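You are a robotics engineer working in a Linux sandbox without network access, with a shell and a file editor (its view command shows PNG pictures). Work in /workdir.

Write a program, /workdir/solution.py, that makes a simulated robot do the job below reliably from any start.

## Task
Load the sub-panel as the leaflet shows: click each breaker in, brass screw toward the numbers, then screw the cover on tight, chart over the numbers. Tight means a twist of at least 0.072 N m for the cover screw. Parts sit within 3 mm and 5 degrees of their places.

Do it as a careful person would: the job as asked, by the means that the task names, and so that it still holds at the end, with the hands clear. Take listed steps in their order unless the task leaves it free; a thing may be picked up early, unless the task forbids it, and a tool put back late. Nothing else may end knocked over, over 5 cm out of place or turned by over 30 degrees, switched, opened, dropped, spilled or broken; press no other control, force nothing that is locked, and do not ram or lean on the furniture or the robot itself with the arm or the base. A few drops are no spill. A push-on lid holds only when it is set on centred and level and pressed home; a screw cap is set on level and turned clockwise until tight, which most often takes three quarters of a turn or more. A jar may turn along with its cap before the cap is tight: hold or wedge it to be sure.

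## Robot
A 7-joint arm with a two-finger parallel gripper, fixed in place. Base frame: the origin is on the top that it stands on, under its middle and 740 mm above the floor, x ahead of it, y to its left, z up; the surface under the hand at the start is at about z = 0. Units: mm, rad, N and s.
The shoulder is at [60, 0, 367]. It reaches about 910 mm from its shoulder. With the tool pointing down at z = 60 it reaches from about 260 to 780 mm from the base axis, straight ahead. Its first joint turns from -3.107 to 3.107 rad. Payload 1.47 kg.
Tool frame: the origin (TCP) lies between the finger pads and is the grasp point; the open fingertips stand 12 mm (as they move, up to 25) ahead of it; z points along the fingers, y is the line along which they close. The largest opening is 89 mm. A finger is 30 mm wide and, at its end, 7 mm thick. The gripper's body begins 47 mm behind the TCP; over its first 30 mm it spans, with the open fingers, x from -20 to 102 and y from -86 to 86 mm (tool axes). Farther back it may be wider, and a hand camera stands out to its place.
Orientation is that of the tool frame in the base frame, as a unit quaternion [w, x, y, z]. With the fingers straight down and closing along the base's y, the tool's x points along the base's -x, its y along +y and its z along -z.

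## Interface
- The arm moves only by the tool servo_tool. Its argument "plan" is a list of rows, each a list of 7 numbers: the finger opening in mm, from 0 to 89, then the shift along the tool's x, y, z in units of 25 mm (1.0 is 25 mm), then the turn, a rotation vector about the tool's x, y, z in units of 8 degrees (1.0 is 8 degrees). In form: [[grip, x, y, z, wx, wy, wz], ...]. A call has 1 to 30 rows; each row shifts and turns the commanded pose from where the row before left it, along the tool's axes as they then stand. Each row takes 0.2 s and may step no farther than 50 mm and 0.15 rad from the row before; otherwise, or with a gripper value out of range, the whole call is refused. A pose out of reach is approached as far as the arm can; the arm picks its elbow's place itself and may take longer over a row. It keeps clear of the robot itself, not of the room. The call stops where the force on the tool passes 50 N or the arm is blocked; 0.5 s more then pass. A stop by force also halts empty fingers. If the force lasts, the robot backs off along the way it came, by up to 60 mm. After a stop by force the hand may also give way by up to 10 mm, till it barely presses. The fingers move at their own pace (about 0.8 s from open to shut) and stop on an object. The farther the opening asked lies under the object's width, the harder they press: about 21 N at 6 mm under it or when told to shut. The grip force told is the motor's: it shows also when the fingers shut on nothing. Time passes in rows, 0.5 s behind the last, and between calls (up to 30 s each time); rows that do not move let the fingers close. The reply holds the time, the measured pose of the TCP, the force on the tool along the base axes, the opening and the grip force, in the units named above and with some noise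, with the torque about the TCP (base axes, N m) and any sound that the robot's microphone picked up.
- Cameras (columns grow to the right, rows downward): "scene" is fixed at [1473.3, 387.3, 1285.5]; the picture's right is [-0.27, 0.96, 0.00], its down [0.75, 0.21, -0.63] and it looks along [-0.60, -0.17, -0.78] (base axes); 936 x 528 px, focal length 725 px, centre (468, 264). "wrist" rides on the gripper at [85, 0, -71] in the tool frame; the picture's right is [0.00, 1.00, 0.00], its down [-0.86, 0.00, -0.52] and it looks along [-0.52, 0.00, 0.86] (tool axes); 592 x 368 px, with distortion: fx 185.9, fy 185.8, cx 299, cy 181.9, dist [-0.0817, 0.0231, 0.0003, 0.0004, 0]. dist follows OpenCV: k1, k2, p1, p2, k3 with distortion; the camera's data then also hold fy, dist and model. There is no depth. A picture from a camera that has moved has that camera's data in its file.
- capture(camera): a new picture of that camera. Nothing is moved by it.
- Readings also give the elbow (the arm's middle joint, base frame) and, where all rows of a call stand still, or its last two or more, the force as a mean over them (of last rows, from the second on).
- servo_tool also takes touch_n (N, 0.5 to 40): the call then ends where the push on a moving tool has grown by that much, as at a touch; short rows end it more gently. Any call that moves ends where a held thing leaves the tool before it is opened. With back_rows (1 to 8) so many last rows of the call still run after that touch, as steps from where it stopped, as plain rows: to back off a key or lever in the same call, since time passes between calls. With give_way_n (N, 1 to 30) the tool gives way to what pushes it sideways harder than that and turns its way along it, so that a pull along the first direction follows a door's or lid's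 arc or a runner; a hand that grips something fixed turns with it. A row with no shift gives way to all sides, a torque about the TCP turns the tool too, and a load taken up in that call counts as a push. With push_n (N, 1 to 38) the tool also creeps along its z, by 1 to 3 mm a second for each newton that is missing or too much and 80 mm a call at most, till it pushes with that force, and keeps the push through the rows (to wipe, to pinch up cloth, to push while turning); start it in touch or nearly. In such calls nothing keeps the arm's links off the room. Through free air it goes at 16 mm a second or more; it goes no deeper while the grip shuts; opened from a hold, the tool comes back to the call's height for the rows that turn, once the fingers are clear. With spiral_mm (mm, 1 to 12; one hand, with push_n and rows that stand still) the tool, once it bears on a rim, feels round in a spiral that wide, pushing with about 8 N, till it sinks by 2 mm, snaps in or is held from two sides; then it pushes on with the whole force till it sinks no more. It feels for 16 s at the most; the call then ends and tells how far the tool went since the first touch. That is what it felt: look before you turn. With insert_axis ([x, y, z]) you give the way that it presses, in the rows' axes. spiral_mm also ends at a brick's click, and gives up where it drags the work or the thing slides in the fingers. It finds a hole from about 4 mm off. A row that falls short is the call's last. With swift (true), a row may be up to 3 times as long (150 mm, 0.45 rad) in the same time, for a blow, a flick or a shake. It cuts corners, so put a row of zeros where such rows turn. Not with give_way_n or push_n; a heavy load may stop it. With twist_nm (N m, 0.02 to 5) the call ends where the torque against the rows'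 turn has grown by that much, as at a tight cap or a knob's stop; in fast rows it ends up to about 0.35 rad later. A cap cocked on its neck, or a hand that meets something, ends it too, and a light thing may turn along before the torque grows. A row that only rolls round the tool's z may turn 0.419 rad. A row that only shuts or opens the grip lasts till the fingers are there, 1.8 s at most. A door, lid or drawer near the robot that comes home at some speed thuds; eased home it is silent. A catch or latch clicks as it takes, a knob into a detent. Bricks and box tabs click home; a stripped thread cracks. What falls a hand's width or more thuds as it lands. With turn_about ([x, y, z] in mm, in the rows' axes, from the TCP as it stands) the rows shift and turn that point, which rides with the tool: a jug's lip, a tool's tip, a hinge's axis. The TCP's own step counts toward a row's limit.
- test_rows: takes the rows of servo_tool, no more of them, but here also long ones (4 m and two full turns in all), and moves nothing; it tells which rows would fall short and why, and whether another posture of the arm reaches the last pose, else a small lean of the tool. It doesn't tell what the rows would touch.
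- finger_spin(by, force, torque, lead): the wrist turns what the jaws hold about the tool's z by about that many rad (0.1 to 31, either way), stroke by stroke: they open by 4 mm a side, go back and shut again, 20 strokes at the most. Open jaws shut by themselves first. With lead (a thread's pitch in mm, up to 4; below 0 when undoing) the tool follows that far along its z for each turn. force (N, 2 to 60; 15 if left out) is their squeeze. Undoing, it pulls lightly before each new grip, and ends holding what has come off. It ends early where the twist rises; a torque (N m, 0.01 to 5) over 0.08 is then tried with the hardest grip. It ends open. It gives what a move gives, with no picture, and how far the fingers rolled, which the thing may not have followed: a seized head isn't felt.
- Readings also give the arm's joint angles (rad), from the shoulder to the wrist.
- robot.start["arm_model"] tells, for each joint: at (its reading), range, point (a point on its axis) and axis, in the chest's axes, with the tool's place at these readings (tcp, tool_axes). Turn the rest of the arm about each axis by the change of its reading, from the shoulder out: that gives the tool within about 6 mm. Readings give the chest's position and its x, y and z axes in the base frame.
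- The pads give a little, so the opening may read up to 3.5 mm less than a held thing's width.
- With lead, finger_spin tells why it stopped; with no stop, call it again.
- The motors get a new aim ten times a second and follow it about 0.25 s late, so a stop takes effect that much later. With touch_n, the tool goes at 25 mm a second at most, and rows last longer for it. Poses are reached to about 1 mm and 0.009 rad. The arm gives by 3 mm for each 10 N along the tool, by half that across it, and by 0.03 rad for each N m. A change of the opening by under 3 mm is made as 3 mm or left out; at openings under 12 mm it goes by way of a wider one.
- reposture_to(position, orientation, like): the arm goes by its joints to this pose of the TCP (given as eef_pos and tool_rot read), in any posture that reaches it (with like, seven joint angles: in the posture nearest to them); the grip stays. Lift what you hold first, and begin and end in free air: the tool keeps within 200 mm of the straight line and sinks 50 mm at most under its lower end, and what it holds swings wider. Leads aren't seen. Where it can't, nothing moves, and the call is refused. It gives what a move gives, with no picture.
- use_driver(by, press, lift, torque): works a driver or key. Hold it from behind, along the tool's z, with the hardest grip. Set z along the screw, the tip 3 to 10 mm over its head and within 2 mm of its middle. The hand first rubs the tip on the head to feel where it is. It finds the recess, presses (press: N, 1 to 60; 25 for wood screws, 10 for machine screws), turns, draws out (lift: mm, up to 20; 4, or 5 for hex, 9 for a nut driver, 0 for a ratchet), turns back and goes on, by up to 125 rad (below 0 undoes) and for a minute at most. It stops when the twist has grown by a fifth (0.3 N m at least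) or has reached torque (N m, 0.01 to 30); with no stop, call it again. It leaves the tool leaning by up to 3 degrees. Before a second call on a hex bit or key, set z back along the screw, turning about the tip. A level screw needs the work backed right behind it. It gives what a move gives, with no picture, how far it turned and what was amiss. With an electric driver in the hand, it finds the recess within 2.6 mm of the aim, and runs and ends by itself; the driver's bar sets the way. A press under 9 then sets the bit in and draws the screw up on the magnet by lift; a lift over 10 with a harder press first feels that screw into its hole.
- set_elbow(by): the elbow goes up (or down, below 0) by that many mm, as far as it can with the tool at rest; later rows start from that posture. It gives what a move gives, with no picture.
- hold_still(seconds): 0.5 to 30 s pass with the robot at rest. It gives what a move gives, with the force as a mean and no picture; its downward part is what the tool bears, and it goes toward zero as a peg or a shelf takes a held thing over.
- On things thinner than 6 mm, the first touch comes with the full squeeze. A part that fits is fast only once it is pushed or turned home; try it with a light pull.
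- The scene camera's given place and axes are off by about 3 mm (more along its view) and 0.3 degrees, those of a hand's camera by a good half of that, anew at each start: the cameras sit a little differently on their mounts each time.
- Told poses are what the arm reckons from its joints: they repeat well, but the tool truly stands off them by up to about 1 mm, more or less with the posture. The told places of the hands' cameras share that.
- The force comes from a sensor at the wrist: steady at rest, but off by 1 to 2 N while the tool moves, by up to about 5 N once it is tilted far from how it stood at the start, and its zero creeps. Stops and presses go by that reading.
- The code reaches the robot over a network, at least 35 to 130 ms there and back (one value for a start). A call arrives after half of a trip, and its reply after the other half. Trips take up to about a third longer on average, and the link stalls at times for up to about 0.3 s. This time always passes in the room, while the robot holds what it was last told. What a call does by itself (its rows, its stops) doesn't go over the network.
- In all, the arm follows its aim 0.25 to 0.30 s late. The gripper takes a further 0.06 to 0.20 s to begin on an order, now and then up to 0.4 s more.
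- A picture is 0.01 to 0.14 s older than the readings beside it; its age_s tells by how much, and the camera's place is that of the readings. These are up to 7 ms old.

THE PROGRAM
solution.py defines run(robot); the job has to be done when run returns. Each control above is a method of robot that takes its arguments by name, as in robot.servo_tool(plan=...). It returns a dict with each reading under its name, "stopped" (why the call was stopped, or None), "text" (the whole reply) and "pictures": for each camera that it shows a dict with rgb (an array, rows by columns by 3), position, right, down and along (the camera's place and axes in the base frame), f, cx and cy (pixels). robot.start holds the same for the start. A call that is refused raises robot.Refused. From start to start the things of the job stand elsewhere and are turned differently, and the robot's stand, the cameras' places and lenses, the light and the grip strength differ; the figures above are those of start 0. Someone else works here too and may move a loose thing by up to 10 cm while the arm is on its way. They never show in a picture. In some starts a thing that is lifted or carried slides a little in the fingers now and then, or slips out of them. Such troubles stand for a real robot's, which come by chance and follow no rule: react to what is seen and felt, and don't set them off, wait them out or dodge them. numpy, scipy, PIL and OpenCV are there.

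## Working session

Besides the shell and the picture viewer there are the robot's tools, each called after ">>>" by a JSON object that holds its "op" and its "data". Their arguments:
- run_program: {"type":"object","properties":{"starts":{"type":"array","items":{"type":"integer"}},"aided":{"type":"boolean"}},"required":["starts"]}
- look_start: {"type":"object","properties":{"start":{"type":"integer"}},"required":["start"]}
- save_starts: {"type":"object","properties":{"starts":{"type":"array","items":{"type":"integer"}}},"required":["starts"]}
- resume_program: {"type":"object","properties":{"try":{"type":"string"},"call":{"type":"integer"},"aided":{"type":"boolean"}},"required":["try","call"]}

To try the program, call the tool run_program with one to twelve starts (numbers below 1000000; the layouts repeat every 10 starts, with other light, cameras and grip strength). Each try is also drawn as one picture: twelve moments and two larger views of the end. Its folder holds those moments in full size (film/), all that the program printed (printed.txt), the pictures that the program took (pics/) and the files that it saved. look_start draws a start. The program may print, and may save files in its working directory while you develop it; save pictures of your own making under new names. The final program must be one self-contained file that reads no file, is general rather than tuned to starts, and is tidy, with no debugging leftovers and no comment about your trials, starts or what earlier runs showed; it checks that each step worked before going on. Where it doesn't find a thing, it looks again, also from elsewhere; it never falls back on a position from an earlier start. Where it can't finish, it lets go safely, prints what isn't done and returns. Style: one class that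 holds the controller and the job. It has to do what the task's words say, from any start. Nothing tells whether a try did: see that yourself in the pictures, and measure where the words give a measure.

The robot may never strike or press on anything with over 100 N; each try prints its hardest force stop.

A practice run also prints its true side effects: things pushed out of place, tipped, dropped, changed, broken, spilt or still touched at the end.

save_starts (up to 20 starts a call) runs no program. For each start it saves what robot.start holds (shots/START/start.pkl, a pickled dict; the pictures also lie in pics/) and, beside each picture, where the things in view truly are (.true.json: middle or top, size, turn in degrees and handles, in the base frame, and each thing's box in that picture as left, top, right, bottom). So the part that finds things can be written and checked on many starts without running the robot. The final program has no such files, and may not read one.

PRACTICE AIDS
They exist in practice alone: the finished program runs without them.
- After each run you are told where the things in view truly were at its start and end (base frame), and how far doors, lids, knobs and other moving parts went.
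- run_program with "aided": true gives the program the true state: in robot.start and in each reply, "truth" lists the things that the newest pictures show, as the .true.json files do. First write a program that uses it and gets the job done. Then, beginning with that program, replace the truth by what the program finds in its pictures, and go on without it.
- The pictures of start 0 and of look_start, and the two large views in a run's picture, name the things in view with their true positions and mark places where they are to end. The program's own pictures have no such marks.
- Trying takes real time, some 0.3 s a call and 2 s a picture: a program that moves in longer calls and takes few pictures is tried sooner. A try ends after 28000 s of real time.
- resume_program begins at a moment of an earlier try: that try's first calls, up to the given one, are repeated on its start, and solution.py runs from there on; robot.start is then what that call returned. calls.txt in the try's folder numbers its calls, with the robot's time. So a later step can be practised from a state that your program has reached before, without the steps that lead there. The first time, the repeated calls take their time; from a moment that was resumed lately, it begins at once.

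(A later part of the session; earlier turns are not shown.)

```bash
cd /workdir; wc -l src/*.py dev/*.py; cat src/a_head.py src/a1_looks.py
```

```text
    56 src/a1_looks.py
   109 src/a2_image.py
    38 src/a3_class.py
   125 src/a_head.py
   242 src/b_motion.py
   166 src/c_sight.py
   138 src/d_find.py
    78 src/e_handle.py
   173 src/f_breakers.py
    41 src/z_run.py
   152 dev/a_head_old.py
    40 dev/ba.py
     9 dev/ba2.py
    18 dev/ba3.py
    94 dev/base.py
    12 dev/build.py
    32 dev/cam.py
    22 dev/col.py
    37 dev/collect.py
    13 dev/crop.py
     4 dev/ed.py
     1 dev/model.py
    12 dev/mont.py
    12 dev/o1.py
    32 dev/off.py
    17 dev/plan.py
    14 dev/sheet.py
     6 dev/t1.py
    15 dev/t2.py
    19 dev/t3.py
    12 dev/t4.py
    21 dev/t5.py
    20 dev/t6.py
    17 dev/t7.py
    16 dev/t8.py
    11 dev/t9.py
     8 dev/tipcrop.py
    42 dev/wrap.py
  1874 total
"""Loads the sub-panel: clicks the breakers in, lays the cover on and screws it tight.

Lengths are in mm and angles in rad. A pose is a 4 x 4 matrix in the base frame; a box is a row
(x0, x1, y0, y1, z0, z1) in the frame of the thing that it belongs to.
"""
from itertools import product
from types import SimpleNamespace

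import cv2
import numpy as np
from scipy.ndimage import gaussian_filter1d
from scipy.spatial.transform import Rotation

X, Y, Z = np.eye(3)
DEG = np.pi / 180

# The robot: its first joint's axis, the camera in the tool frame, and its own stand.
BASE = np.array([60.0, 0, 0])
EYE, GAZE = np.array([85.0, 0, -71]), np.array([-0.34, 0, 0.94])
STAND = [(-137, 140, -132, 218, 68, 102), (-100, 100, -100, 100, 0, 68),
         (5, 118, -58, 58, 100, 420), (-150, -60, 120, 210, 100, 1200)]

RUN_UP = 45.0

# Panel frame: x from slot 1 to slot 10, the numbers on the -y side, z up from the table.
ORDER = "red yellow yellow blue red blue yellow blue red blue".split()
SLOTS = (np.arange(10) - 4.5) * 25.46
FLOOR, RIM, LUG = 16.5, 66.0, 93.3
PANEL = [(-165, 165, -105, -103, 0, RIM), (-165, 165, 103, 105, 0, RIM),
         (-165, -163, -105, 105, 0, RIM), (163, 165, -105, 105, 0, RIM)]

# Breaker frame: as the panel's when seated, from the middle of its foot. Body, head, toggle.
BREAKER = [(-12.5, 12.5, -37.5, 37.5, 0, 46.5), (-12.5, 12.5, -21, 21, 46.5, 63.5),
           (-4.5, 4.5, 2.5, 11.5, 63.5, 73)]

# Cover frame: as the panel's when screwed on, from the middle of its upper face.
KNOB = 149.0
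COVER = [(-168, 168, -108, 108, -2, 0), (-160, -138, -11, 11, 0, 24), (138, 160, -11, 11, 0, 24)]

# Leaflet frame: x along the board's lower edge, y up the leaning board, z out of its face.
LEAFLET = [(-212, 212, 0, 306, -60, 0), (-212, 212, 30, 235, -115, -60), (-212, 212, 60, 165, -170, -115)]

# Driver frame: x toward the tip, from the middle of the handle.
DRIVER = [(-46, 61, -17, 17, -16, 16), (61, 159, -3, 3, -3, 3)]


def unit(vector):
    return np.asarray(vector, float) / np.linalg.norm(vector, axis=-1, keepdims=True)


def shift(*offset):
    pose = np.eye(4)
    pose[:3, 3] = np.ravel(offset)
    return pose


def turn(rotation_vector):
    pose = np.eye(4)
    pose[:3, :3] = Rotation.from_rotvec(rotation_vector).as_matrix()
    return pose


def flat(position, heading):
    """A pose with z up and x toward the heading."""
    return shift(position) @ turn(Z * heading)


def downward(position, heading, lean=0.0):
    """A tool pose: camera toward the heading, fingers down and leaning toward that side."""
    return flat(position, heading) @ turn(X * np.pi) @ turn(Y * lean)


def carry(pose, points):
    """Points given in the frame of a pose (or of each of many poses), in the outer frame."""
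    points = np.asarray(points, float)
    origin = pose[..., :3, 3] if points.ndim == 1 else pose[..., None, :3, 3]
    return points @ np.swapaxes(pose[..., :3, :3], -1, -2) + origin


def inverse(pose):
    return np.linalg.inv(pose)


def bearing(vector):
    return np.arctan2(np.asarray(vector)[..., 1], np.asarray(vector)[..., 0])


def angle_between(first, second):
    return Rotation.from_matrix(first[:3, :3].T @ second[:3, :3]).magnitude()


def fingertip(opening):
    """How far the fingertips stand ahead of the TCP."""
    return float(np.interp(opening, [0, 8, 20, 30, 45, 60, 75, 89],
                           [24.2, 25, 25.3, 24.9, 23.8, 21.3, 17.2, 12.2]))


def finger_balls(opening):
    """Balls (x, y, z, radius) that fill the finger on the tool's +y side; the blade comes first."""
    y, z = opening / 2, fingertip(opening)
    blade = [(x, y + 3.5, z - back, 3.5) for back in (3.5, 14, 26) for x in (-11.5, 0, 11.5)]
    links = [(x, y + out, z - back, 9) for out, back in ((11, 45), (25, 61)) for x in (-6, 6)]
    return np.array(blade + links + [(0, 45 + 0.33 * opening, -48 - 0.25 * opening, 12)])


def hand_balls(opening):
    """Balls that fill the whole hand; the first 18 are the two blades."""
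    left = finger_balls(opening)
    right = left * [1, -1, 1, 1]
    body = [(0, -30, -67, 21), (0, 0, -67, 21), (0, 30, -67, 21), (0, -15, -105, 37),
            (0, 15, -105, 37), (0, 0, -140, 44), (92, 0, -82, 19), (68, 0, -106, 9),
            (48, 0, -126, 9), (-42, 0, -106, 19), (-42, 0, -124, 19), (0, 0, -180, 46),
            (0, 0, -215, 46), (0, 0, -247, 50)]
    return np.vstack([left[:9], right[:9], left[9:], right[9:], body])


def box_balls(boxes, radius):
    """Balls that roughly fill the boxes."""
    balls = []
    for box in np.reshape(boxes, (-1, 3, 2)):
        inset = np.minimum(radius, (box[:, 1] - box[:, 0]) / 2)
        steps = [np.linspace(low + d, high - d, int(np.ceil((high - low) / (2 * radius))))
                 for (low, high), d in zip(box, inset)]
        balls += [(*point, inset.min()) for point in product(*steps)]
    return np.array(balls)

# How things look. Parts are painted boxes for edge fits; patterns are for finding (see match).
TINTS = {"black": (-0.4, -0.35, -0.25), "white": (0.33, 0.34, 0.33), "red": (1, -1, 0),
         "yellow": (0.3, 0.7, -1), "blue": (-1, 0, 1), "copper": (1, 0, -0.7),
         "grey": (-1, 0, 1.3), "wood": (1, 0, -1.3)}
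MOUNT_PLAY = (2, 2, 2, 0.004, 0.004, 0.004)
ON_TABLE = (20, 20, 0, 0, 0, 0.2)
STABS = [(x - 6.25, x + 6.25, 3.75, 26.35, 15.8, 15.8) for x in SLOTS]
PANEL_PARTS = [("grey", (-165, 165, -105, 105, 0, RIM)), ("white", (-120, 120, 60.4, 68.9, 15.4, 15.4))]
PANEL_PATTERN = [
    ("plain", 1, 17, [(-150, 150, -90, -5), (-150, 150, 35, 90)]),
    ("orange", 1.5, 17, [box[:4] for box in STABS]),
    ("black", 1, 17, [(-130, 130, -40, 0), (-130, 130, 30, 40)]),
    ("black", -0.5, 17, [(-120, 120, 58, 70)]),
    ("plain", 1, 66, [(-163, 163, -103, -90), (-163, 163, 90, 103), (-163, -150, -90, 90), (150, 163, -90, 90)]),
    ("wood", 1, 66, [(-165, 165, -125, -110), (-165, 165, 110, 125), (-185, -170, -105, 105)])]
COVER_PARTS = [("grey", (-168, 168, -108, 108, -2, 0)), ("white", (-127.5, 127.5, -81.2, -26.2, 0, 0))]
WINDOW = (-127.5, 127.5, -22, 22, 0, 0)
COVER_PATTERN = [
    ("grey", 2, 16, [(-160, 160, 70, 102), (-160, 160, -102, -45), (-160, 160, 28, 42)]),
    ("wood", 1.5, 16, [(-122, 122, -16, 16)]),
    ("plain", -1, 16, [(-122, 122, -37, -28)]),
    ("wood", 1, 16, [(-165, 165, -130, -115), (-165, 165, 115, 130), (-190, -175, -105, 105),
                     (175, 190, -105, 105)])]
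LEAFLET_PATTERN = [("wood", 1, 0, [(-200, 200, -120, -102)])] + [
    (hue, weight, z, [(x0, x1, 0.577 * z - 104, 0.577 * z - 88) for x0, x1 in stretches])
    for z in (15, 120, 245) for hue, weight, stretches in (
        ("grey", 0.5, [(-205, 205)]), ("white", 0.5, [(-205, -150), (150, 205)]),
        ("white", -0.5, [(-260, -218), (218, 260)]))]
DRIVER_PARTS = [("grey", (-32, 33, -15.5, 15.5, 0, 0)), ("copper", (33, 60, -13.5, 13.5, 0, 0)),
                ("grey", (60, 159, -2.5, 2.5, 0, 0))]
DRIVER_PATTERN = [("orange", 1, 18, [(-46, -36, -9, 9)]), ("orange", 1, 16, [(38, 59, -10, 10)]),
                  ("plain", 1, 18, [(-27, 30, -11, 11)]), ("wood", -0.5, 8, [(70, 150, -2, 2)]),
                  ("wood", 0.5, 8, [(70, 150, -16, -8), (70, 150, 8, 16)])]
BREAKER_PATTERNS = {
    "lying": [("head", 1.5, 25, [(16, 30, -19, 19)]), ("black", 1, 25, [(-30, 12, -35, 35)]),
              ("wood", 0.5, 20, [(-32, 14, -48, -41), (-32, 14, 41, 48), (-43, -36, -37, 37)]),
              ("wood", 0.4, 20, [(19, 32, -38, -26), (19, 32, 26, 38)])],
    "upright": [("head", 1.5, 55, [(-11, 11, -19, 19)]), ("wood", -1, 30, [(-11, 11, -36, 36)]),
                ("black", 0.7, 40, [(-11, 11, -36, -25), (-11, 11, 25, 36)]),
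                ("wood", 0.6, 55, [(-34, -20, -37, 37), (20, 34, -37, 37)])],
    "on end": [("head", 1.5, 55, [(17, 30, -11, 11)]), ("black", 1, 72, [(-30, 12, -11, 11)]),
               ("wood", 0.9, 65, [(-32, 32, -30, -17), (-32, 32, 17, 30)])]}
SPECK_PATTERN = [("speck", 2, 4, [(-7, 7, -3, 3)]), ("speck", -1.5, 4, [
    (-20, 20, -17, -10), (-20, 20, 10, 17), (-22, -15, -10, 10), (15, 22, -10, 10)])]
SCREW_PATTERN = [
    ("speck", 1, 4, [(2, 15.5, -2.2, 2.2), (-2, 2, -2.2, 2.2)]),
    ("speck", 0.6, 4, [(-1.8, 1.8, -4.5, -2.5), (-1.8, 1.8, 2.5, 4.5)]),
    ("speck", -1, 4, [(5, 16, -6, -3.2), (5, 16, 3.2, 6)]),
    ("speck", -0.6, 4, [(-6, -3.2, -4, 4), (17, 20, -3, 3), (-2, 2, -9, -6), (-2, 2, 6, 9)])]

# Where the hand goes to see the table: distance from the robot, bearing and lean in degrees.
NEAR_STATIONS = [(400, -70, 8), (450, -38, 12), (450, -5, 12), (450, 30, 12)]
FAR_STATIONS = [(600, 28, 32), (600, -10, 32)]
MORE_STATIONS = [(560, -30, 20), (330, -90, 0), (330, -50, 0), (330, -15, 0), (330, 20, 0),
                 (520, 15, 15), (580, 45, 30)]
```

```bash
cd /workdir; cat src/a2_image.py src/a3_class.py src/b_motion.py
```

```text
def ramp(values, low, high):
    return np.clip((values - low) / (high - low), 0, 1)


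def sample(image, pixels):
    """The image's values at (column, row) places; nought outside it."""
    grid = np.float32(pixels).reshape(-1, pixels.shape[-2], 2)
    values = cv2.remap(image, grid, None, cv2.INTER_LINEAR)
    return values.reshape(pixels.shape[:-1] + image.shape[2:])


def hues(rgb):
    """For each colour that matters, how much each pixel of a balanced picture has it (0 to 1)."""
    logs = np.log(cv2.GaussianBlur(rgb, (0, 0), 0.7) + 0.035)
    first, second = logs[..., 0] - logs[..., 1], logs[..., 1] - logs[..., 2]
    warmth, level = first + second, logs.mean(axis=2)
    red, yellow = ramp(first - second, 0.25, 0.5), ramp(second - first, 0.25, 0.5)
    blue = ramp(-warmth, 0.3, 0.6)
    orange = ramp(first - 0.35 * second, 0.17, 0.25) * (1 - red)
    plain = 1 - ramp(np.abs(warmth), 0.2, 0.38)
    wood = ramp(warmth, 0.25, 0.42) * (1 - red) * (1 - yellow) * (1 - orange)
    around = cv2.GaussianBlur(np.dstack([warmth * wood, level * wood, wood]), (0, 0), 9) + 1e-6
    duller, darker = (around[..., i] / around[..., 2] - now for i, now in enumerate((warmth, level)))
    return {"red": red, "yellow": yellow, "blue": blue, "orange": orange, "plain": plain, "wood": wood,
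            "black": plain * ramp(-level, 0.6, 1.0), "grey": plain * ramp(level, -1.2, -0.8),
            "white": plain * ramp(level, -0.55, -0.1),
            "speck": ramp(np.hypot(2.4 * np.maximum(duller, 0), 1.3 * darker), 0.1, 0.7)}


def corners(boxes):
    return np.array([point for box in np.reshape(boxes, (-1, 3, 2)) for point in product(*box)])


def hidden(eye, points, pose, boxes):
    """Which of the points lie behind the boxes, as seen from the eye."""
    start = carry(inverse(pose), eye)
    rays = carry(inverse(pose), points) - start + 1e-9
    walls = np.reshape(boxes, (-1, 1, 3, 2)) + [0.3, -0.3]
    shares = (walls - start[:, None]) / rays[..., None]
    enter, leave = shares.min(axis=3).max(axis=2), shares.max(axis=3).min(axis=2)
    return ((enter < leave) & (leave < 1) & (leave > 0)).any(axis=0)


def outline(parts, eye, spacing):
    """Points on the outlines of painted boxes, with the ways along and inward, and the tint."""
    rows = [np.zeros((0, 12))]
    for paint, box in parts:
        box = np.reshape(box, (3, 2)).astype(float)
        facing = np.column_stack([eye < box[:, 0], eye > box[:, 1]])
        for axis, i, j in product(range(3), range(2), range(2)):
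            second, third = (axis + 1) % 3, (axis + 2) % 3
            low, high = box[axis] + [2, -2]
            if high > low and facing[second, i] != facing[third, j]:
                points = np.zeros((int((high - low) / spacing) + 2, 3))
                points[:, axis] = np.linspace(low, high, len(points))
                points[:, second], points[:, third] = box[second, i], box[third, j]
                rest = np.tile([*np.eye(3)[axis], *TINTS[paint]], (len(points), 1))
                rows.append(np.hstack([points, unit(box.mean(axis=1) - points), rest]))
    return np.hsplit(np.vstack(rows), 4)


def nudge(frame, change):
    """The motion that shifts along and turns about the axes of a frame."""
    return frame @ shift(change[:3]) @ turn(change[3:]) @ inverse(frame)


# A breaker's frame in that of its pattern, for each way that it can rest; the leaflet's likewise.
RESTS = {"lying": shift(-32, 0, 12.5) @ turn(Y * np.pi / 2), "upright": np.eye(4),
         "on end": shift(-32, 0, 37.5) @ turn(Y * np.pi / 2) @ turn(Z * np.pi / 2)}
BOARD = shift(0, -96, 0) @ turn(X * np.pi / 3)


def grip_pose(point, toward, closing):
    """A tool pose at a point, with the fingers toward one way and closing along another."""
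    pose = shift(point)
    pose[:3, :3] = np.transpose([np.cross(closing, toward), closing, toward])
    return pose


def breaker_grips():
    """Ways to hold a breaker, in its frame; the first two are those that seat it.

    By the head's ends, the fingers keep off the table, the shoulders and a seated neighbour.
    """
    grips = []
    for angle, side, way in product(np.array([0, 20, 30, 40, 50, 60, 75, 90, 105, 120]) * DEG, (1, -1), (1, -1)):
        toward = -np.array([side * np.sin(angle), 0, np.cos(angle)])
        past = 25 * max(-np.cos(angle) / max(np.sin(angle), 0.1), 0)
        tips = np.array([side * (15 * abs(np.cos(angle)) - 11), 0, 48 + 15 * np.sin(angle) + past])
        grips.append(SimpleNamespace(pose=grip_pose(tips - 23.8 * toward, toward, way * Y),
                                     opening=56, width=42, cost=angle / 3))
    for angle, side, way in product(np.array([35, 55, 90, 110, 130, 145]) * DEG, (1, -1), (1, -1)):
        toward = -np.array([side * np.sin(angle), 0, np.cos(angle)])
        tips = np.array([side * (15 * abs(np.cos(angle)) - 8), 0, 23 - 6 * np.cos(angle)])
        grips.append(SimpleNamespace(pose=grip_pose(tips - 17.2 * toward, toward, way * Y),
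                                     opening=86, width=75, cost=0.8))
    for angle, way in product(np.array([-90, -55, -35, 0, 35, 55, 90]) * DEG, (1, -1)):
        toward = -np.array([0, np.sin(angle), np.cos(angle)])
        grips.append(SimpleNamespace(pose=grip_pose([0, 15 * np.sin(angle), 42], toward, way * X),
                                     opening=42, width=25, cost=0.5))
    for end, side, way in product((1, -1), repeat=3):
        grips.append(SimpleNamespace(pose=grip_pose([15 * side, 38.5 * end, 23.25], -side * X, way * Z),
                                     opening=60, width=46.5, cost=1.5))
    return grips


GRIPS = breaker_grips()


class Setback(Exception):
    """A step did not work."""


class Unreachable(Setback):
    """The arm has no way to a pose, and has not moved."""


class SubPanelJob:
    """The controller and the job."""

    def __init__(self, robot):
        self.robot = robot
        start = robot.start
        model = start["arm_model"]
        chest = shift(start["chest position"])
        chest[:3, :3] = np.transpose(start["chest axes"])
        tool = shift(model["tcp"])
        tool[:3, :3] = Rotation.from_matrix(np.transpose(model["tool_axes"])).as_matrix()
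        self.home = SimpleNamespace(
            joints=np.array(model["at"]), points=carry(chest, model["point"]),
            axes=unit(np.array(model["axis"]) @ chest[:3, :3].T), tool=chest @ tool)
        self.limits = np.array(model["range"]) + [0.1, -0.1]
        self.limits[1, 0] = -0.4
        self.note(start)
        self.aim = self.pose.copy()
        self.grip = float(start["opening"])
        self.held = None
        self.load = np.zeros((0, 4))
        self.mount = np.eye(4)
        self.whites = []
        self.panel = self.cover = self.leaflet = self.driver = None
        self.breakers = []
        self.filled = 0
        self.tries = 0
        self.random = np.random.default_rng(0)
    # ------------------------------------------------------------------ kinematics and clearance

    def forward(self, joints):
        """Tool poses, joint points and joint axes for many postures."""
        count = len(joints)
        rotation, offset = np.tile(np.eye(3), (count, 1, 1)), np.zeros((count, 3))
        points, axes = np.zeros((count, 7, 3)), np.zeros((count, 7, 3))
        change = (joints - self.home.joints)[:, :, None, None]
        for i, (point, axis) in enumerate(zip(self.home.points, self.home.axes)):
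            points[:, i], axes[:, i] = rotation @ point + offset, rotation @ axis
            cross = np.cross(np.eye(3), axis)
            rotation = rotation @ (np.eye(3) + np.sin(change[:, i]) * cross
                                   + (1 - np.cos(change[:, i])) * (cross @ cross))
            offset = points[:, i] - rotation @ point
        moved = np.tile(np.eye(4), (count, 1, 1))
        moved[:, :3, :3], moved[:, :3, 3] = rotation, offset
        return moved @ self.home.tool, points, axes

    def solve(self, poses, seeds, wrap=False):
        """Postures near the seeds that reach the poses with the elbow high, and which ones do."""
        joints = np.array(seeds, float)
        miss = np.ones(len(joints))
        todo = np.arange(len(joints))
        for _ in range(45):
            tool, points, axes = self.forward(joints[todo])
            slant = poses[todo, :3, :3] @ np.swapaxes(tool[:, :3, :3], 1, 2)
            error = np.hstack([(poses[todo, :3, 3] - tool[:, :3, 3]) / 300,
                               Rotation.from_matrix(slant).as_rotvec()])
            miss[todo] = np.linalg.norm(error, axis=1)
            effect = np.concatenate([np.cross(axes, tool[:, None, :3, 3] - points) / 300, axes], 2)
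            pull = (effect @ error[..., None])[..., 0]
            pull[:, 2] -= 2e-4 * joints[todo, 2]
            pinned = ((joints[todo] <= self.limits[:, 0]) & (pull < 0)
                      | (joints[todo] >= self.limits[:, 1]) & (pull > 0))
            damping = (2e-4 + 0.02 * miss[todo, None] ** 2 + 1e3 * pinned) + 2e-4 * np.eye(7)[2]
            normal = effect @ np.swapaxes(effect, 1, 2) + damping[..., None] * np.eye(7)
            step = np.linalg.solve(normal, pull[..., None])[..., 0]
            size = np.abs(step).max(axis=1)
            moved = joints[todo] + step * np.minimum(1, 0.5 / (size + 1e-9))[:, None]
            if wrap:
                moved[:, 6] = (moved[:, 6] + np.pi) % (2 * np.pi) - np.pi
            joints[todo] = np.clip(moved, *self.limits.T)
            todo = todo[size > 2e-3]
            if not len(todo):
                break
        return joints, miss < 3e-3

    def strain(self, joints):
        """How awkward postures are: elbow aside, wrist flipped or straight, a joint near its stop."""
        room = np.minimum(joints - self.limits[:, 0], self.limits[:, 1] - joints)
        straight = np.exp(-(joints[:, 5] / 0.3) ** 2) * (0.4 + np.abs(joints[:, 4]))
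        return (1.5 * np.abs(joints[:, 2]) + 0.5 * np.clip(np.abs(joints[:, 4]) - 1.6, 0, None)
                + straight + 3 * np.clip(0.25 - room, 0, None).sum(axis=1))

    def postures(self, poses, near=None):
        """The best posture for each pose and its cost, which is infinite where there is none."""
        poses = np.reshape(poses, (-1, 4, 4))
        near = self.joints if near is None else near
        wrists = [(0, 1.0), (1.5, 1.1), (-1.5, 1.1), (0, -0.6), (2.8, 0.6), (-2.8, 0.6)]
        goals = np.repeat(poses, len(wrists), axis=0)
        seeds = np.tile([(0, 0.5, 0, 1.9, roll, bend, 0) for roll, bend in wrists], (len(poses), 1))
        seeds[:, 0] = bearing(carry(goals, -247 * Z) - BASE)
        left = np.swapaxes(self.forward(seeds)[0], 1, 2)[:, :3, :3] @ goals[:, :3, :3]
        seeds[:, 6] = np.arctan2(left[:, 1, 0] - left[:, 0, 1], left[:, 0, 0] + left[:, 1, 1])
        joints, reached = self.solve(goals, seeds, wrap=True)
        cost = self.strain(joints) + 0.15 * np.abs(joints - near).sum(axis=1)
        cost[~reached | (self.arm_room(joints) < 5)] = np.inf
        best = np.arange(len(poses)) * len(wrists) + cost.reshape(len(poses), -1).argmin(axis=1)
        return joints[best], cost[best]

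    def obstacles(self, without=()):
        """Everything known to stand in the room, as (pose, boxes)."""
        things = [self.panel, self.leaflet, self.cover, self.driver, *self.breakers]
        return [(np.eye(4), [box]) for box in STAND] + [
            (thing.pose, thing.boxes) for thing in things
            if thing and not any(thing is other for other in (self.held, *without))]

    def distance(self, points, without=()):
        """How far the points are from the nearest obstacle, the table aside."""
        least = np.full(points.shape[:-1], np.inf)
        for pose, boxes in self.obstacles(without):
            local = (points - pose[:3, 3]) @ pose[:3, :3]
            for box in np.reshape(boxes, (-1, 3, 2)):
                outside = np.maximum(np.maximum(box[:, 0] - local, local - box[:, 1]), 0)
                least = np.minimum(least, np.einsum("...i,...i", outside, outside))
        return np.sqrt(least)

    def hand_room(self, poses, opening, without=(), load=None):
        """The least gap round the hand and its load. Only blades and load may near the table."""
        hand = hand_balls(opening)
        balls = hand if load is None else np.vstack([hand, load])
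        centres = carry(np.reshape(poses, (-1, 4, 4)), balls[:, :3])
        gaps = self.distance(centres, without) - balls[:, 3]
        above = centres[:, 18:len(hand), 2] - hand[18:, 3]
        return np.minimum(gaps.min(axis=1), above.min(axis=1))

    def arm_room(self, joints):
        """The least gap round the wrist and the forearm."""
        _, points, axes = self.forward(joints)
        centres = points[:, 4, None] - np.array([0, 70, 140, 210, 280])[:, None] * axes[:, 4, None]
        gaps = np.minimum(self.distance(centres), centres[..., 2]) - [58, 50, 46, 46, 50]
        return gaps.min(axis=1)

    # ------------------------------------------------------------------------------------ motion

    def note(self, reply):
        self.reply = reply
        self.pose = shift(reply["eef_pos"])
        self.pose[:3, :3] = Rotation.from_quat(np.roll(reply["tool_rot"], -1)).as_matrix()
        self.joints = np.array(reply["joint angles"], float)
        self.opening = float(reply["opening"])
        return reply

    def rows(self, start, goal, step, swing):
        """Even rows along the straight way from one pose to another."""
        way = goal[:3, 3] - start[:3, 3]
        spin = Rotation.from_matrix(start[:3, :3].T @ goal[:3, :3]).as_rotvec()
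        count = int(np.ceil(max(np.linalg.norm(way) / step, np.linalg.norm(spin) / swing, 1)))
        return [[self.grip, *(way @ (start @ turn(spin * i / count))[:3, :3] / count / 25).tolist(),
                 *(spin / count / (8 * DEG)).tolist()] for i in range(count)]

    def move(self, *goals, step=40.0, swing=0.13, touch=None):
        """Goes straight through the goals. With touch, tells whether a touch ended the move."""
        start, plan = self.aim, []
        for before, goal in zip((start, *goals), goals):
            plan += self.rows(before, goal, step, swing)
        options = {"touch_n": touch} if touch else {}
        for first in range(0, len(plan), 30):
            reply = self.note(self.robot.servo_tool(plan=plan[first:first + 30], **options))
            if reply["stopped"]:
                self.aim = self.pose.copy()
                if touch and "as much as was asked" in reply["stopped"]:
                    return True
                raise Setback(f"the arm was stopped: {reply['stopped']}")
        self.aim = goals[-1].copy()
        if np.linalg.norm(self.pose[:3, 3] - self.aim[:3, 3]) > 3:
            self.rest()
            if np.linalg.norm(self.pose[:3, 3] - self.aim[:3, 3]) > 8:
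                self.aim = self.pose.copy()
                raise Setback("the arm fell short")
        return False

    def settle(self, goal, within=0.45, step=40.0):
        """Moves to the goal and takes out what the readings show to be left."""
        self.move(goal, step=step)
        for _ in range(4):
            if (np.linalg.norm(self.pose[:3, 3] - goal[:3, 3]) < within
                    and angle_between(self.pose, goal) < 0.007):
                break
            self.aim = self.pose.copy()
            self.move(goal)

    def rest(self, seconds=0.5):
        """Stands still; gives the mean force on the tool."""
        return np.array(self.note(self.robot.hold_still(seconds=seconds))["mean force"])

        self.grip = float(opening)
        self.note(self.robot.servo_tool(plan=[[self.grip, 0, 0, 0, 0, 0, 0]]))

    def press(self, force, axis=Z, rows=4, **options):
        """Pushes along an axis of the tool with that force."""
        reply = self.note(self.robot.servo_tool(
            plan=[[self.grip, 0, 0, 0, 0, 0, 0]] * rows, push_n=float(force),
            insert_axis=unit(axis).tolist(), **options))
        self.aim = self.pose.copy()
        if not reply["stopped"]:
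            self.aim = self.pose @ shift(unit(axis) * 0.3 * force)
        return reply

    def sweep(self, start, goal):
        """Postures along the straight way in joint space."""
        return np.linspace(start, goal, int(np.abs(goal - start).max() / 0.05) + 2)

    def route(self, goal, joints, without):
        """Heights to rise by before and to sink by after a free swing to the goal, and its ends."""
        rises = np.array([0.0, 40, 80, 130, 190, 260, 340])
        ends = []
        for pose, seed in ((self.pose, self.joints), (goal, joints)):
            raised = np.array([shift(Z * rise) @ pose for rise in rises])
            found, reached = self.solve(raised, np.tile(seed, (len(rises), 1)))
            found[0], reached[0] = seed, True
            room = self.hand_room(raised, self.grip, without, self.load)
            reached &= np.logical_and.accumulate(room >= min(room[0], 6) - 1)
            ends.append([end for end, good in zip(zip(rises, found, room), reached) if good])
        for (rise, first, near), (sink, last, far) in sorted(
                product(*ends), key=lambda pair: pair[0][0] + pair[1][0]):
            way = self.sweep(first, last)
            tools = self.forward(way)[0]
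            lowest = carry(tools, np.vstack([hand_balls(self.grip), self.load])[:, :3])[..., 2].min()
            if (lowest > 20 and self.hand_room(tools, self.grip, without, self.load).min() > 18
                    and self.arm_room(way).min() > 5):
                return rise, way, sink
        raise Unreachable("no free way there")

    def travel(self, goal, joints=None, without=()):
        """Takes the hand to a pose in free air, over whatever stands in between."""
        if joints is None:
            (joints,), (cost,) = self.postures(goal)
            if not np.isfinite(cost):
                raise Unreachable("a pose is out of reach")
        rise, way, sink = self.route(goal, joints, without)
        if rise:
            self.move(shift(Z * rise) @ self.aim)
        tools = self.forward(way)[0]
        tools[-1] = shift(Z * sink) @ goal
        at = 0
        while at < len(way) - 1:
            end = len(way) - 1
            while end > at + 1 and np.abs(tools[at:end + 1, :3, 3] - np.linspace(
                    tools[at, :3, 3], tools[end, :3, 3], end + 1 - at)).max() > 45:
                end -= 1
            try:
                reply = self.note(self.robot.reposture_to(
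                    position=tools[end, :3, 3].tolist(), like=way[end].tolist(),
                    orientation=np.roll(Rotation.from_matrix(tools[end, :3, :3]).as_quat(), 1).tolist()))
                self.aim = self.pose.copy() if reply["stopped"] else tools[end]
                if reply["stopped"]:
                    raise Setback(f"the arm was stopped: {reply['stopped']}")
            except self.robot.Refused:
                self.move(*tools[at + 1:end + 1])
            at = end
        if sink:
            self.move(goal)


    def jitter(self, count):
        """Costs by chance, so that a step that failed is not tried the same way again."""
        return self.random.random(count) * min(self.tries, 3) * 0.7

    def travel_best(self, poses, costs):
        """Travels to the one of the poses that costs least, its posture counted in."""
        order = np.argsort(costs)[:min(np.isfinite(costs).sum(), 90)]
        if len(order):
            joints, strain = self.postures(poses[order])
            for k in np.argsort(costs[order] + strain)[:min(np.isfinite(strain).sum(), 6)]:
                try:
                    self.travel(poses[order[k]], joints[k])
                    return order[k]
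                except Unreachable:
                    pass
        raise Unreachable("no pose for this is within reach")
```

```bash
cd /workdir; cat src/c_sight.py src/d_find.py
```

```text
    # ------------------------------------------------------------------------------------- sight

    def snap(self):
        """Takes a picture with the hand's camera."""
        self.rest()
        return self.develop(self.robot.capture(camera="wrist")["pictures"]["wrist"])

    def develop(self, picture):
        """A view: the picture balanced on the white gripper, its camera, and where the hand is not."""
        rgb = np.float32(picture["rgb"])
        white = np.median(rgb[-18:, 240:360].reshape(-1, 3), axis=0)
        if white.max() < 240 or not self.whites:
            self.whites.append(white / white.mean())
        rgb /= np.float32(np.median(self.whites, axis=0))
        camera = shift(picture["position"])
        camera[:3, :3] = Rotation.from_matrix(
            np.transpose([picture["right"], picture["down"], picture["along"]])).as_matrix()
        view = SimpleNamespace(
            camera=camera, tool=self.pose.copy(), free=np.ones(rgb.shape[:2], np.float32),
            focal=np.array([picture["f"], picture.get("fy", picture["f"])]),
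            centre=np.array([picture["cx"], picture["cy"]]), lens=picture.get("dist", [0] * 5))
        view.free[:2] = view.free[305:] = view.free[:, :2] = view.free[:, -2:] = 0
        finger = finger_balls(self.opening)
        for side, balls in product((1, -1), (finger[:9], finger[9:13], finger[11:])):
            reach = np.array(list(product((-1, 1), repeat=3))) * (balls[:, None, 3:] + 1.5)
            self.blot(view, carry(view.tool, (balls[:, None, :3] + reach).reshape(-1, 3) * [1, side, 1]))
        view.rgb = rgb / np.float32(white.mean())
        view.hues = hues(view.rgb)
        return view

    def blot(self, view, points, mask=None):
        """Clears the mask of a view within the hull of the points."""
        pixels = self.project(view, points)
        hull = cv2.convexHull(np.int32(pixels[np.abs(pixels).max(axis=1) < 9000]))
        if hull is not None:
            cv2.fillConvexPoly(view.free if mask is None else mask, hull, 0)

    def project(self, view, points, mount=None):
        """Where points show in a view; those behind the camera land far outside."""
        camera = view.camera @ (self.mount if mount is None else mount)
        local = (points - camera[:3, 3]) @ camera[:3, :3]
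        plane = local[..., :2] / np.maximum(local[..., 2:], 1e-3)
        square = np.minimum((plane ** 2).sum(axis=-1, keepdims=True), 9)
        k1, k2, p1, p2, k3 = view.lens
        bent = (plane * (1 + square * (k1 + square * (k2 + square * k3))
                         + 2 * (plane @ [p2, p1])[..., None]) + square * [p2, p1])
        return np.clip(bent * view.focal + view.centre, -1e4, 1e4)

    def eye(self, view):
        return (view.camera @ self.mount)[:3, 3]

    def edges(self, view, pose, parts, screens, reach):
        """Outline points of the parts, where their edges truly show, the normals and the weights."""
        eye = self.eye(view)
        spacing = max(np.linalg.norm(eye - pose[:3, 3]) / 60, 2.5)
        local, inward, along, tints = outline(parts, carry(inverse(pose), eye), spacing)
        points = carry(pose, local)
        pixels = self.project(view, points)
        seen = sample(view.free, pixels) > 0.99
        for screen in screens:
            seen[seen] = ~hidden(eye, points[seen], *screen)
        if seen.sum() < 3:
            return np.zeros((0, 3)), np.zeros((0, 2)), np.zeros((0, 2)), np.zeros(0)
        local, pixels, tints = local[seen], pixels[seen], tints[seen]
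        tangents = unit(self.project(view, carry(pose, local + along[seen])) - pixels)
        normals = tangents[:, ::-1] * [1, -1]
        inside = self.project(view, carry(pose, local + inward[seen])) - pixels
        normals *= np.where((normals * inside).sum(axis=1, keepdims=True) > 0, -1, 1)
        steps = np.arange(-reach - 2, reach + 2.1, 0.5)
        lines = pixels[:, None] + steps[:, None] * normals[:, None]
        colours = sum(sample(view.rgb, lines + side * tangents[:, None]) for side in (-1, 0, 1)) / 3
        fall = -gaussian_filter1d(np.einsum("ijk,ik->ij", colours, tints), 1.4, order=1)
        liking = fall * sample(view.free, lines) * np.exp(-(steps / (1.3 * reach)) ** 2)
        peaks = (fall[:, 1:-1] >= fall[:, :-2]) & (fall[:, 1:-1] >= fall[:, 2:])
        best = (liking[:, 1:-1] * peaks).argmax(axis=1) + 1
        before, at, after = (fall[np.arange(len(best)), best + k] for k in (-1, 0, 1))
        fine = np.clip((before - after) / np.minimum(before - 2 * at + after, -1e-9) / 2, -1, 1)
        found = pixels + (steps[best] + 0.5 * fine)[:, None] * normals
        return local, found, normals, ramp(at / colours.mean(axis=(1, 2)), 0.01, 0.05)

    def fit(self, views, thing, parts, play, frame=None, reach=8, calibrate=False):
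        """Fits a thing's pose to its edges in the views; gives the share of its outline that agrees.

        play tells how far it may be off along and about the axes of the frame. With calibrate,
        the camera's place on the hand is fitted too.
        """
        frame = shift(thing.pose[:3, 3]) if frame is None else frame
        start, mount = thing.pose, self.mount
        spread = np.array([*play, *(MOUNT_PLAY if calibrate else [0] * 6)], float)
        loose = np.eye(12)[spread > 0] * spread
        values = np.zeros(len(loose))
        others = self.obstacles(without=[thing])

        def misses(guess, marks):
            change = guess @ loose
            pose, seat = nudge(frame, change[:6]) @ start, mount @ nudge(np.eye(4), change[6:])
            return np.concatenate([((self.project(view, carry(pose, local), seat) - found) * normals).sum(1)
                                   for view, (local, found, normals, _) in zip(views, marks)]), pose, seat

        for width in (reach, reach, 0.6 * reach, 0.4 * reach, 2.5, 2, 2):
            screens = others + [(thing.pose, thing.boxes)]
            marks = [self.edges(view, thing.pose, parts, screens, max(width, 2)) for view in views]
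            clarity = np.concatenate([mark[3] for mark in marks])
            miss = misses(values, marks)[0]
            if clarity.sum() < 8:
                return 0.0
            slopes = np.column_stack([(misses(values + 1e-3 * step, marks)[0] - miss) / 1e-3
                                      for step in np.eye(len(values))])
            for scale in (width / 2, width / 3, width / 4):
                weights = clarity / (1 + (miss / scale) ** 2) ** 2
                step = -np.linalg.solve(slopes.T * weights @ slopes + np.eye(len(values)),
                                        slopes.T * weights @ miss + values)
                values, miss = values + step, miss + slopes @ step
            _, thing.pose, self.mount = misses(values, marks)
        return float(np.mean(clarity * (np.abs(miss) < 1)))

    def layer(self, views, masks, names, points):
        """Hues at the points as the views show them together, and how well each point is seen."""
        sums, total = np.zeros((*points.shape[:2], len(names)), np.float32), 1e-6
        for view, mask in zip(views, masks):
            pixels, rays = self.project(view, points), self.eye(view) - points
            squares = (rays ** 2).sum(axis=2)
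            weight = sample(mask, pixels) * np.float32(rays[..., 2] ** 2 * 1e5 / squares ** 2)
            for i, name in enumerate(names):
                sums[..., i] += weight * sample(view.hues[name], pixels)
            total = total + weight
        return sums / total[..., None], ramp(total, 0, 0.05)

    def match(self, views, pattern, centre, radius, cell, count=1, apart=40, masks=None):
        """The best places for a pattern within a square, each as (score from 0 to 1, pose).

        A pattern is a list of (hue, weight, height, rectangles); a weight below 0 forbids the hue.
        """
        span = max(np.hypot(*np.abs(np.reshape(shapes, (-1, 2, 2))).max(axis=(0, 2)))
                   for *_, shapes in pattern)
        size, edge = int((radius + span) / cell) + 1, int(span / cell) + 1
        line = np.arange(-size, size + 1) * cell
        ground = np.dstack([*np.meshgrid(line + centre[0], line + centre[1]), np.zeros((len(line),) * 2)])
        masks = [view.free for view in views] if masks is None else masks
        maps = {}
        for height in {row[2] for row in pattern}:
            names = list({row[0] for row in pattern if row[2] == height})
            shown, known = self.layer(views, masks, names, ground + Z * height)
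            maps.update({(name, height): (shown[..., i] - 0.5) * known for i, name in enumerate(names)})
        across = np.arange(-edge, edge + 1) * cell
        headings = np.linspace(0, 2 * np.pi, int(3.5 * span / cell), endpoint=False)
        best, choice = np.full((2 * (size - edge) + 1,) * 2, -1.0), 0
        total = sum(abs(row[1]) for row in pattern)
        for heading in headings:
            x = np.cos(heading) * across + np.sin(heading) * across[:, None]
            y = np.cos(heading) * across[:, None] - np.sin(heading) * across
            kernels = dict.fromkeys(maps, 0)
            for name, weight, height, shapes in pattern:
                area = sum(ramp(np.minimum(np.minimum(x - x0, x1 - x), np.minimum(y - y0, y1 - y)),
                                -cell / 2, cell / 2) for x0, x1, y0, y1 in shapes)
                kernels[name, height] = kernels[name, height] + area * (weight / total / area.sum())
            score = 0.5 + sum(cv2.matchTemplate(np.float32(maps[key]), np.float32(kernel), cv2.TM_CCORR)
                              for key, kernel in kernels.items())
            choice, best = np.where(score > best, heading, choice), np.maximum(best, score)
        ground, found = ground[edge:-edge, edge:-edge], []
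        for _ in range(count):
            peak = np.unravel_index(best.argmax(), best.shape)
            found.append((float(best[peak]), flat(ground[peak], choice[peak])))
            best[np.linalg.norm(ground - ground[peak], axis=2) < apart] = 0
        return found

    # ------------------------------------------------------------------------- finding the things

    def open_masks(self, views, without=()):
        """For each view, where it shows neither the hand nor one of the known things."""
        masks = [view.free.copy() for view in views]
        for view, mask in zip(views, masks):
            for pose, boxes in self.obstacles(without):
                ends = carry(pose, corners(boxes))
                self.blot(view, np.linspace(ends[:, None], ends, 5).reshape(-1, 3), mask)
        return masks

    def shown(self, views, hue, points, without=()):
        """The mean of a hue where the views show the points; with no hue, the share that they show."""
        values = []
        for view in views:
            pixels = self.project(view, points)
            seen = sample(view.free, pixels) > 0.99
            for screen in self.obstacles(without):
                seen &= ~hidden(self.eye(view), points, *screen)
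            values += (sample(view.hues[hue], pixels)[seen] if hue else seen).tolist()
        return sum(values) / max(len(values), 1)

    def fit_breaker(self, views, breaker, play=ON_TABLE, frame=None, reach=6):
        """Fits a breaker and tells which end has the brass screw; gives how well it agrees."""
        parts = [("black", BREAKER[0]), (breaker.colour, BREAKER[1])]
        agreement = self.fit(views, breaker, parts, play, frame, reach)
        ends = [breaker.pose, breaker.pose @ turn(Z * np.pi)]
        signs = []
        for end in ends:
            toggle = carry(end, list(product((-2, 2), (5, 7, 9), (72.5,))))
            brass = carry(end, list(product((-2, 0, 2), (-31, -29, -27), (47.5,))))
            signs.append(self.shown(views, "black", toggle, [breaker]) - self.shown(views, "black", brass, [breaker]))
        breaker.pose, breaker.sure = ends[int(np.argmax(signs))], abs(signs[0] - signs[1])
        head = carry(breaker.pose, list(product((-11, 0, 11), (-18, -9, 0, 9, 18), (50, 55, 60))))
        return agreement * ramp(self.shown(views, breaker.colour, head, [breaker]), 0.2, 0.5)

    def find_breakers(self, views):
        """Finds the loose breakers; tells whether all that are still needed are there."""
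        self.breakers, guesses, wanted = [], [], ORDER[self.filled:]
        masks = self.open_masks(views)
        for colour, rest in product(sorted(set(wanted)), RESTS):
            pattern = [(colour if hue == "head" else hue, *row) for hue, *row in BREAKER_PATTERNS[rest]]
            for score, pose in self.match(views, pattern, (400, 0), 480, 3, 8, 16, masks):
                guess = SimpleNamespace(pose=pose @ RESTS[rest], boxes=BREAKER, colour=colour, rest=rest)
                if score > 0.64:
                    guesses.append((score + self.fit_breaker(views, guess, reach=4), guess))
        for merit, guess in sorted(guesses, key=lambda pair: -pair[0]):
            core = carry(guess.pose, list(product((0,), (-15, 0, 15), (10, 30, 55))))
            known = [other.colour for other in self.breakers].count(guess.colour)
            if merit > 1.3 and self.distance(core).min() > 3 and known < wanted.count(guess.colour):
                self.breakers.append(guess)
        return len(self.breakers) == len(wanted)

    def fit_panel(self, views, play=ON_TABLE, **options):
        parts = PANEL_PARTS + [("copper", stab) for stab in STABS[self.filled:]]
        return self.fit(views, self.panel, parts, play, **options)

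    def find_panel(self, views):
        score, pose = self.match(views, PANEL_PATTERN, (500, 0), 550, 5)[0]
        if score > 0.78:
            self.panel = SimpleNamespace(pose=pose, boxes=self.panel.boxes if self.panel else PANEL)
        return score > 0.78 and self.fit_panel(views, reach=4) > 0.4

    def find_leaflet(self, views):
        score, pose = self.match(views, LEAFLET_PATTERN, (450, 0), 550, 8)[0]
        self.leaflet = SimpleNamespace(pose=pose @ BOARD, boxes=LEAFLET)
        return self.fit(views, self.leaflet, [("white", (-210, 210, 0, 306, 0, 0))], ON_TABLE) > 0.35

    def fit_cover(self, views, play=(20, 20, 5, 0.1, 0.1, 0.2), **options):
        return self.fit(views, self.cover, COVER_PARTS + [("wood", WINDOW)], play, **options)

    def find_cover(self, views):
        score, pose = self.match(views, COVER_PATTERN, (600, 50), 600, 5)[0]
        self.cover = SimpleNamespace(pose=shift(Z * 16) @ pose, boxes=COVER)
        return score > 0.8 and self.fit_cover(views) > 0.5

    def find_driver(self, views):
        score, pose = self.match(views, DRIVER_PATTERN, (500, 0), 500, 4)[0]
        self.driver = SimpleNamespace(pose=pose @ shift(Z * 15) @ turn(Y * 4 * DEG), boxes=DRIVER)
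        return score > 0.75

    def look(self, target, distance, heading=None, without=()):
        """Takes a picture of a place from about that distance, as straight from above as can be."""
        options = np.array(list(product(np.arange(12) * 30 * DEG, np.array([-20, 0, 20, 40, 60]) * DEG,
                                        (1, 1.25, 1.6))))
        poses = np.array([downward(target, side, lean) @ shift(-EYE - GAZE * distance * far)
                          for side, lean, far in options])
        costs = 2 * np.abs(options[:, 1] - 15 * DEG) + 2 * options[:, 2] + self.jitter(len(poses))
        if heading is not None:
            costs += 3 * (1 - np.cos(options[:, 0] - heading))
        costs[self.hand_room(poses, self.grip, load=self.load) < 20] = np.inf
        costs[poses[:, 2, 3] < 50] = np.inf
        for screen in self.obstacles(without):
            costs += 3 * hidden(target + 5 * Z, carry(poses, EYE), *screen)
        self.travel_best(poses, costs)
        return self.snap()

    def overview(self, stations, height=340):
        """Pictures from stations round the robot, each (distance, bearing, lean)."""
        views = []
        for distance, side, lean in stations:
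            poses = np.array([downward(BASE + carry(turn(Z * side * DEG), [distance, 0, height + rise]),
                                       side * DEG, lean * DEG) for rise in (0, 40, 80, 130)])
            blocked = self.hand_room(poses, self.grip, load=self.load) < 25
            try:
                self.travel_best(poses, np.where(blocked, np.inf, [0, 1, 2, 3]))
            except Unreachable:
                continue
            views.append(self.snap())
        return views

    def search(self, what, *finders):
        """Looks over the table, and again from elsewhere, till all finders have found their things."""
        views = []
        for stations in (NEAR_STATIONS + FAR_STATIONS, MORE_STATIONS):
            views += self.overview(stations)
            if all([finder(views) for finder in finders]):
                return views
        raise Setback(f"did not find {what}")

    def survey(self):
        """Finds everything, and measures on the panel how the camera sits on the hand."""
        self.move(shift(Z * max(370 - self.pose[2, 3], 0)) @ self.aim)
        self.set_grip(89)
        views = self.search("the panel, its cover, the driver or the leaflet", self.find_panel,
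                            self.find_leaflet, self.find_cover, self.find_driver)
        middle = carry(self.panel.pose, 30 * Z)
        outward = bearing(middle - BASE)
        close = [self.look(middle, distance, outward + side * DEG)
                 for side, distance in ((45, 260), (130, 190), (-130, 220), (-45, 170))]
        self.mount = np.eye(4)
        if self.fit_panel(close, reach=6, calibrate=True) < 0.5:
            raise Setback("the panel does not show as expected")
        self.find_leaflet(views)
        self.find_cover(views)
        if not self.find_breakers(views):
            self.find_breakers(views + self.overview(MORE_STATIONS))
```

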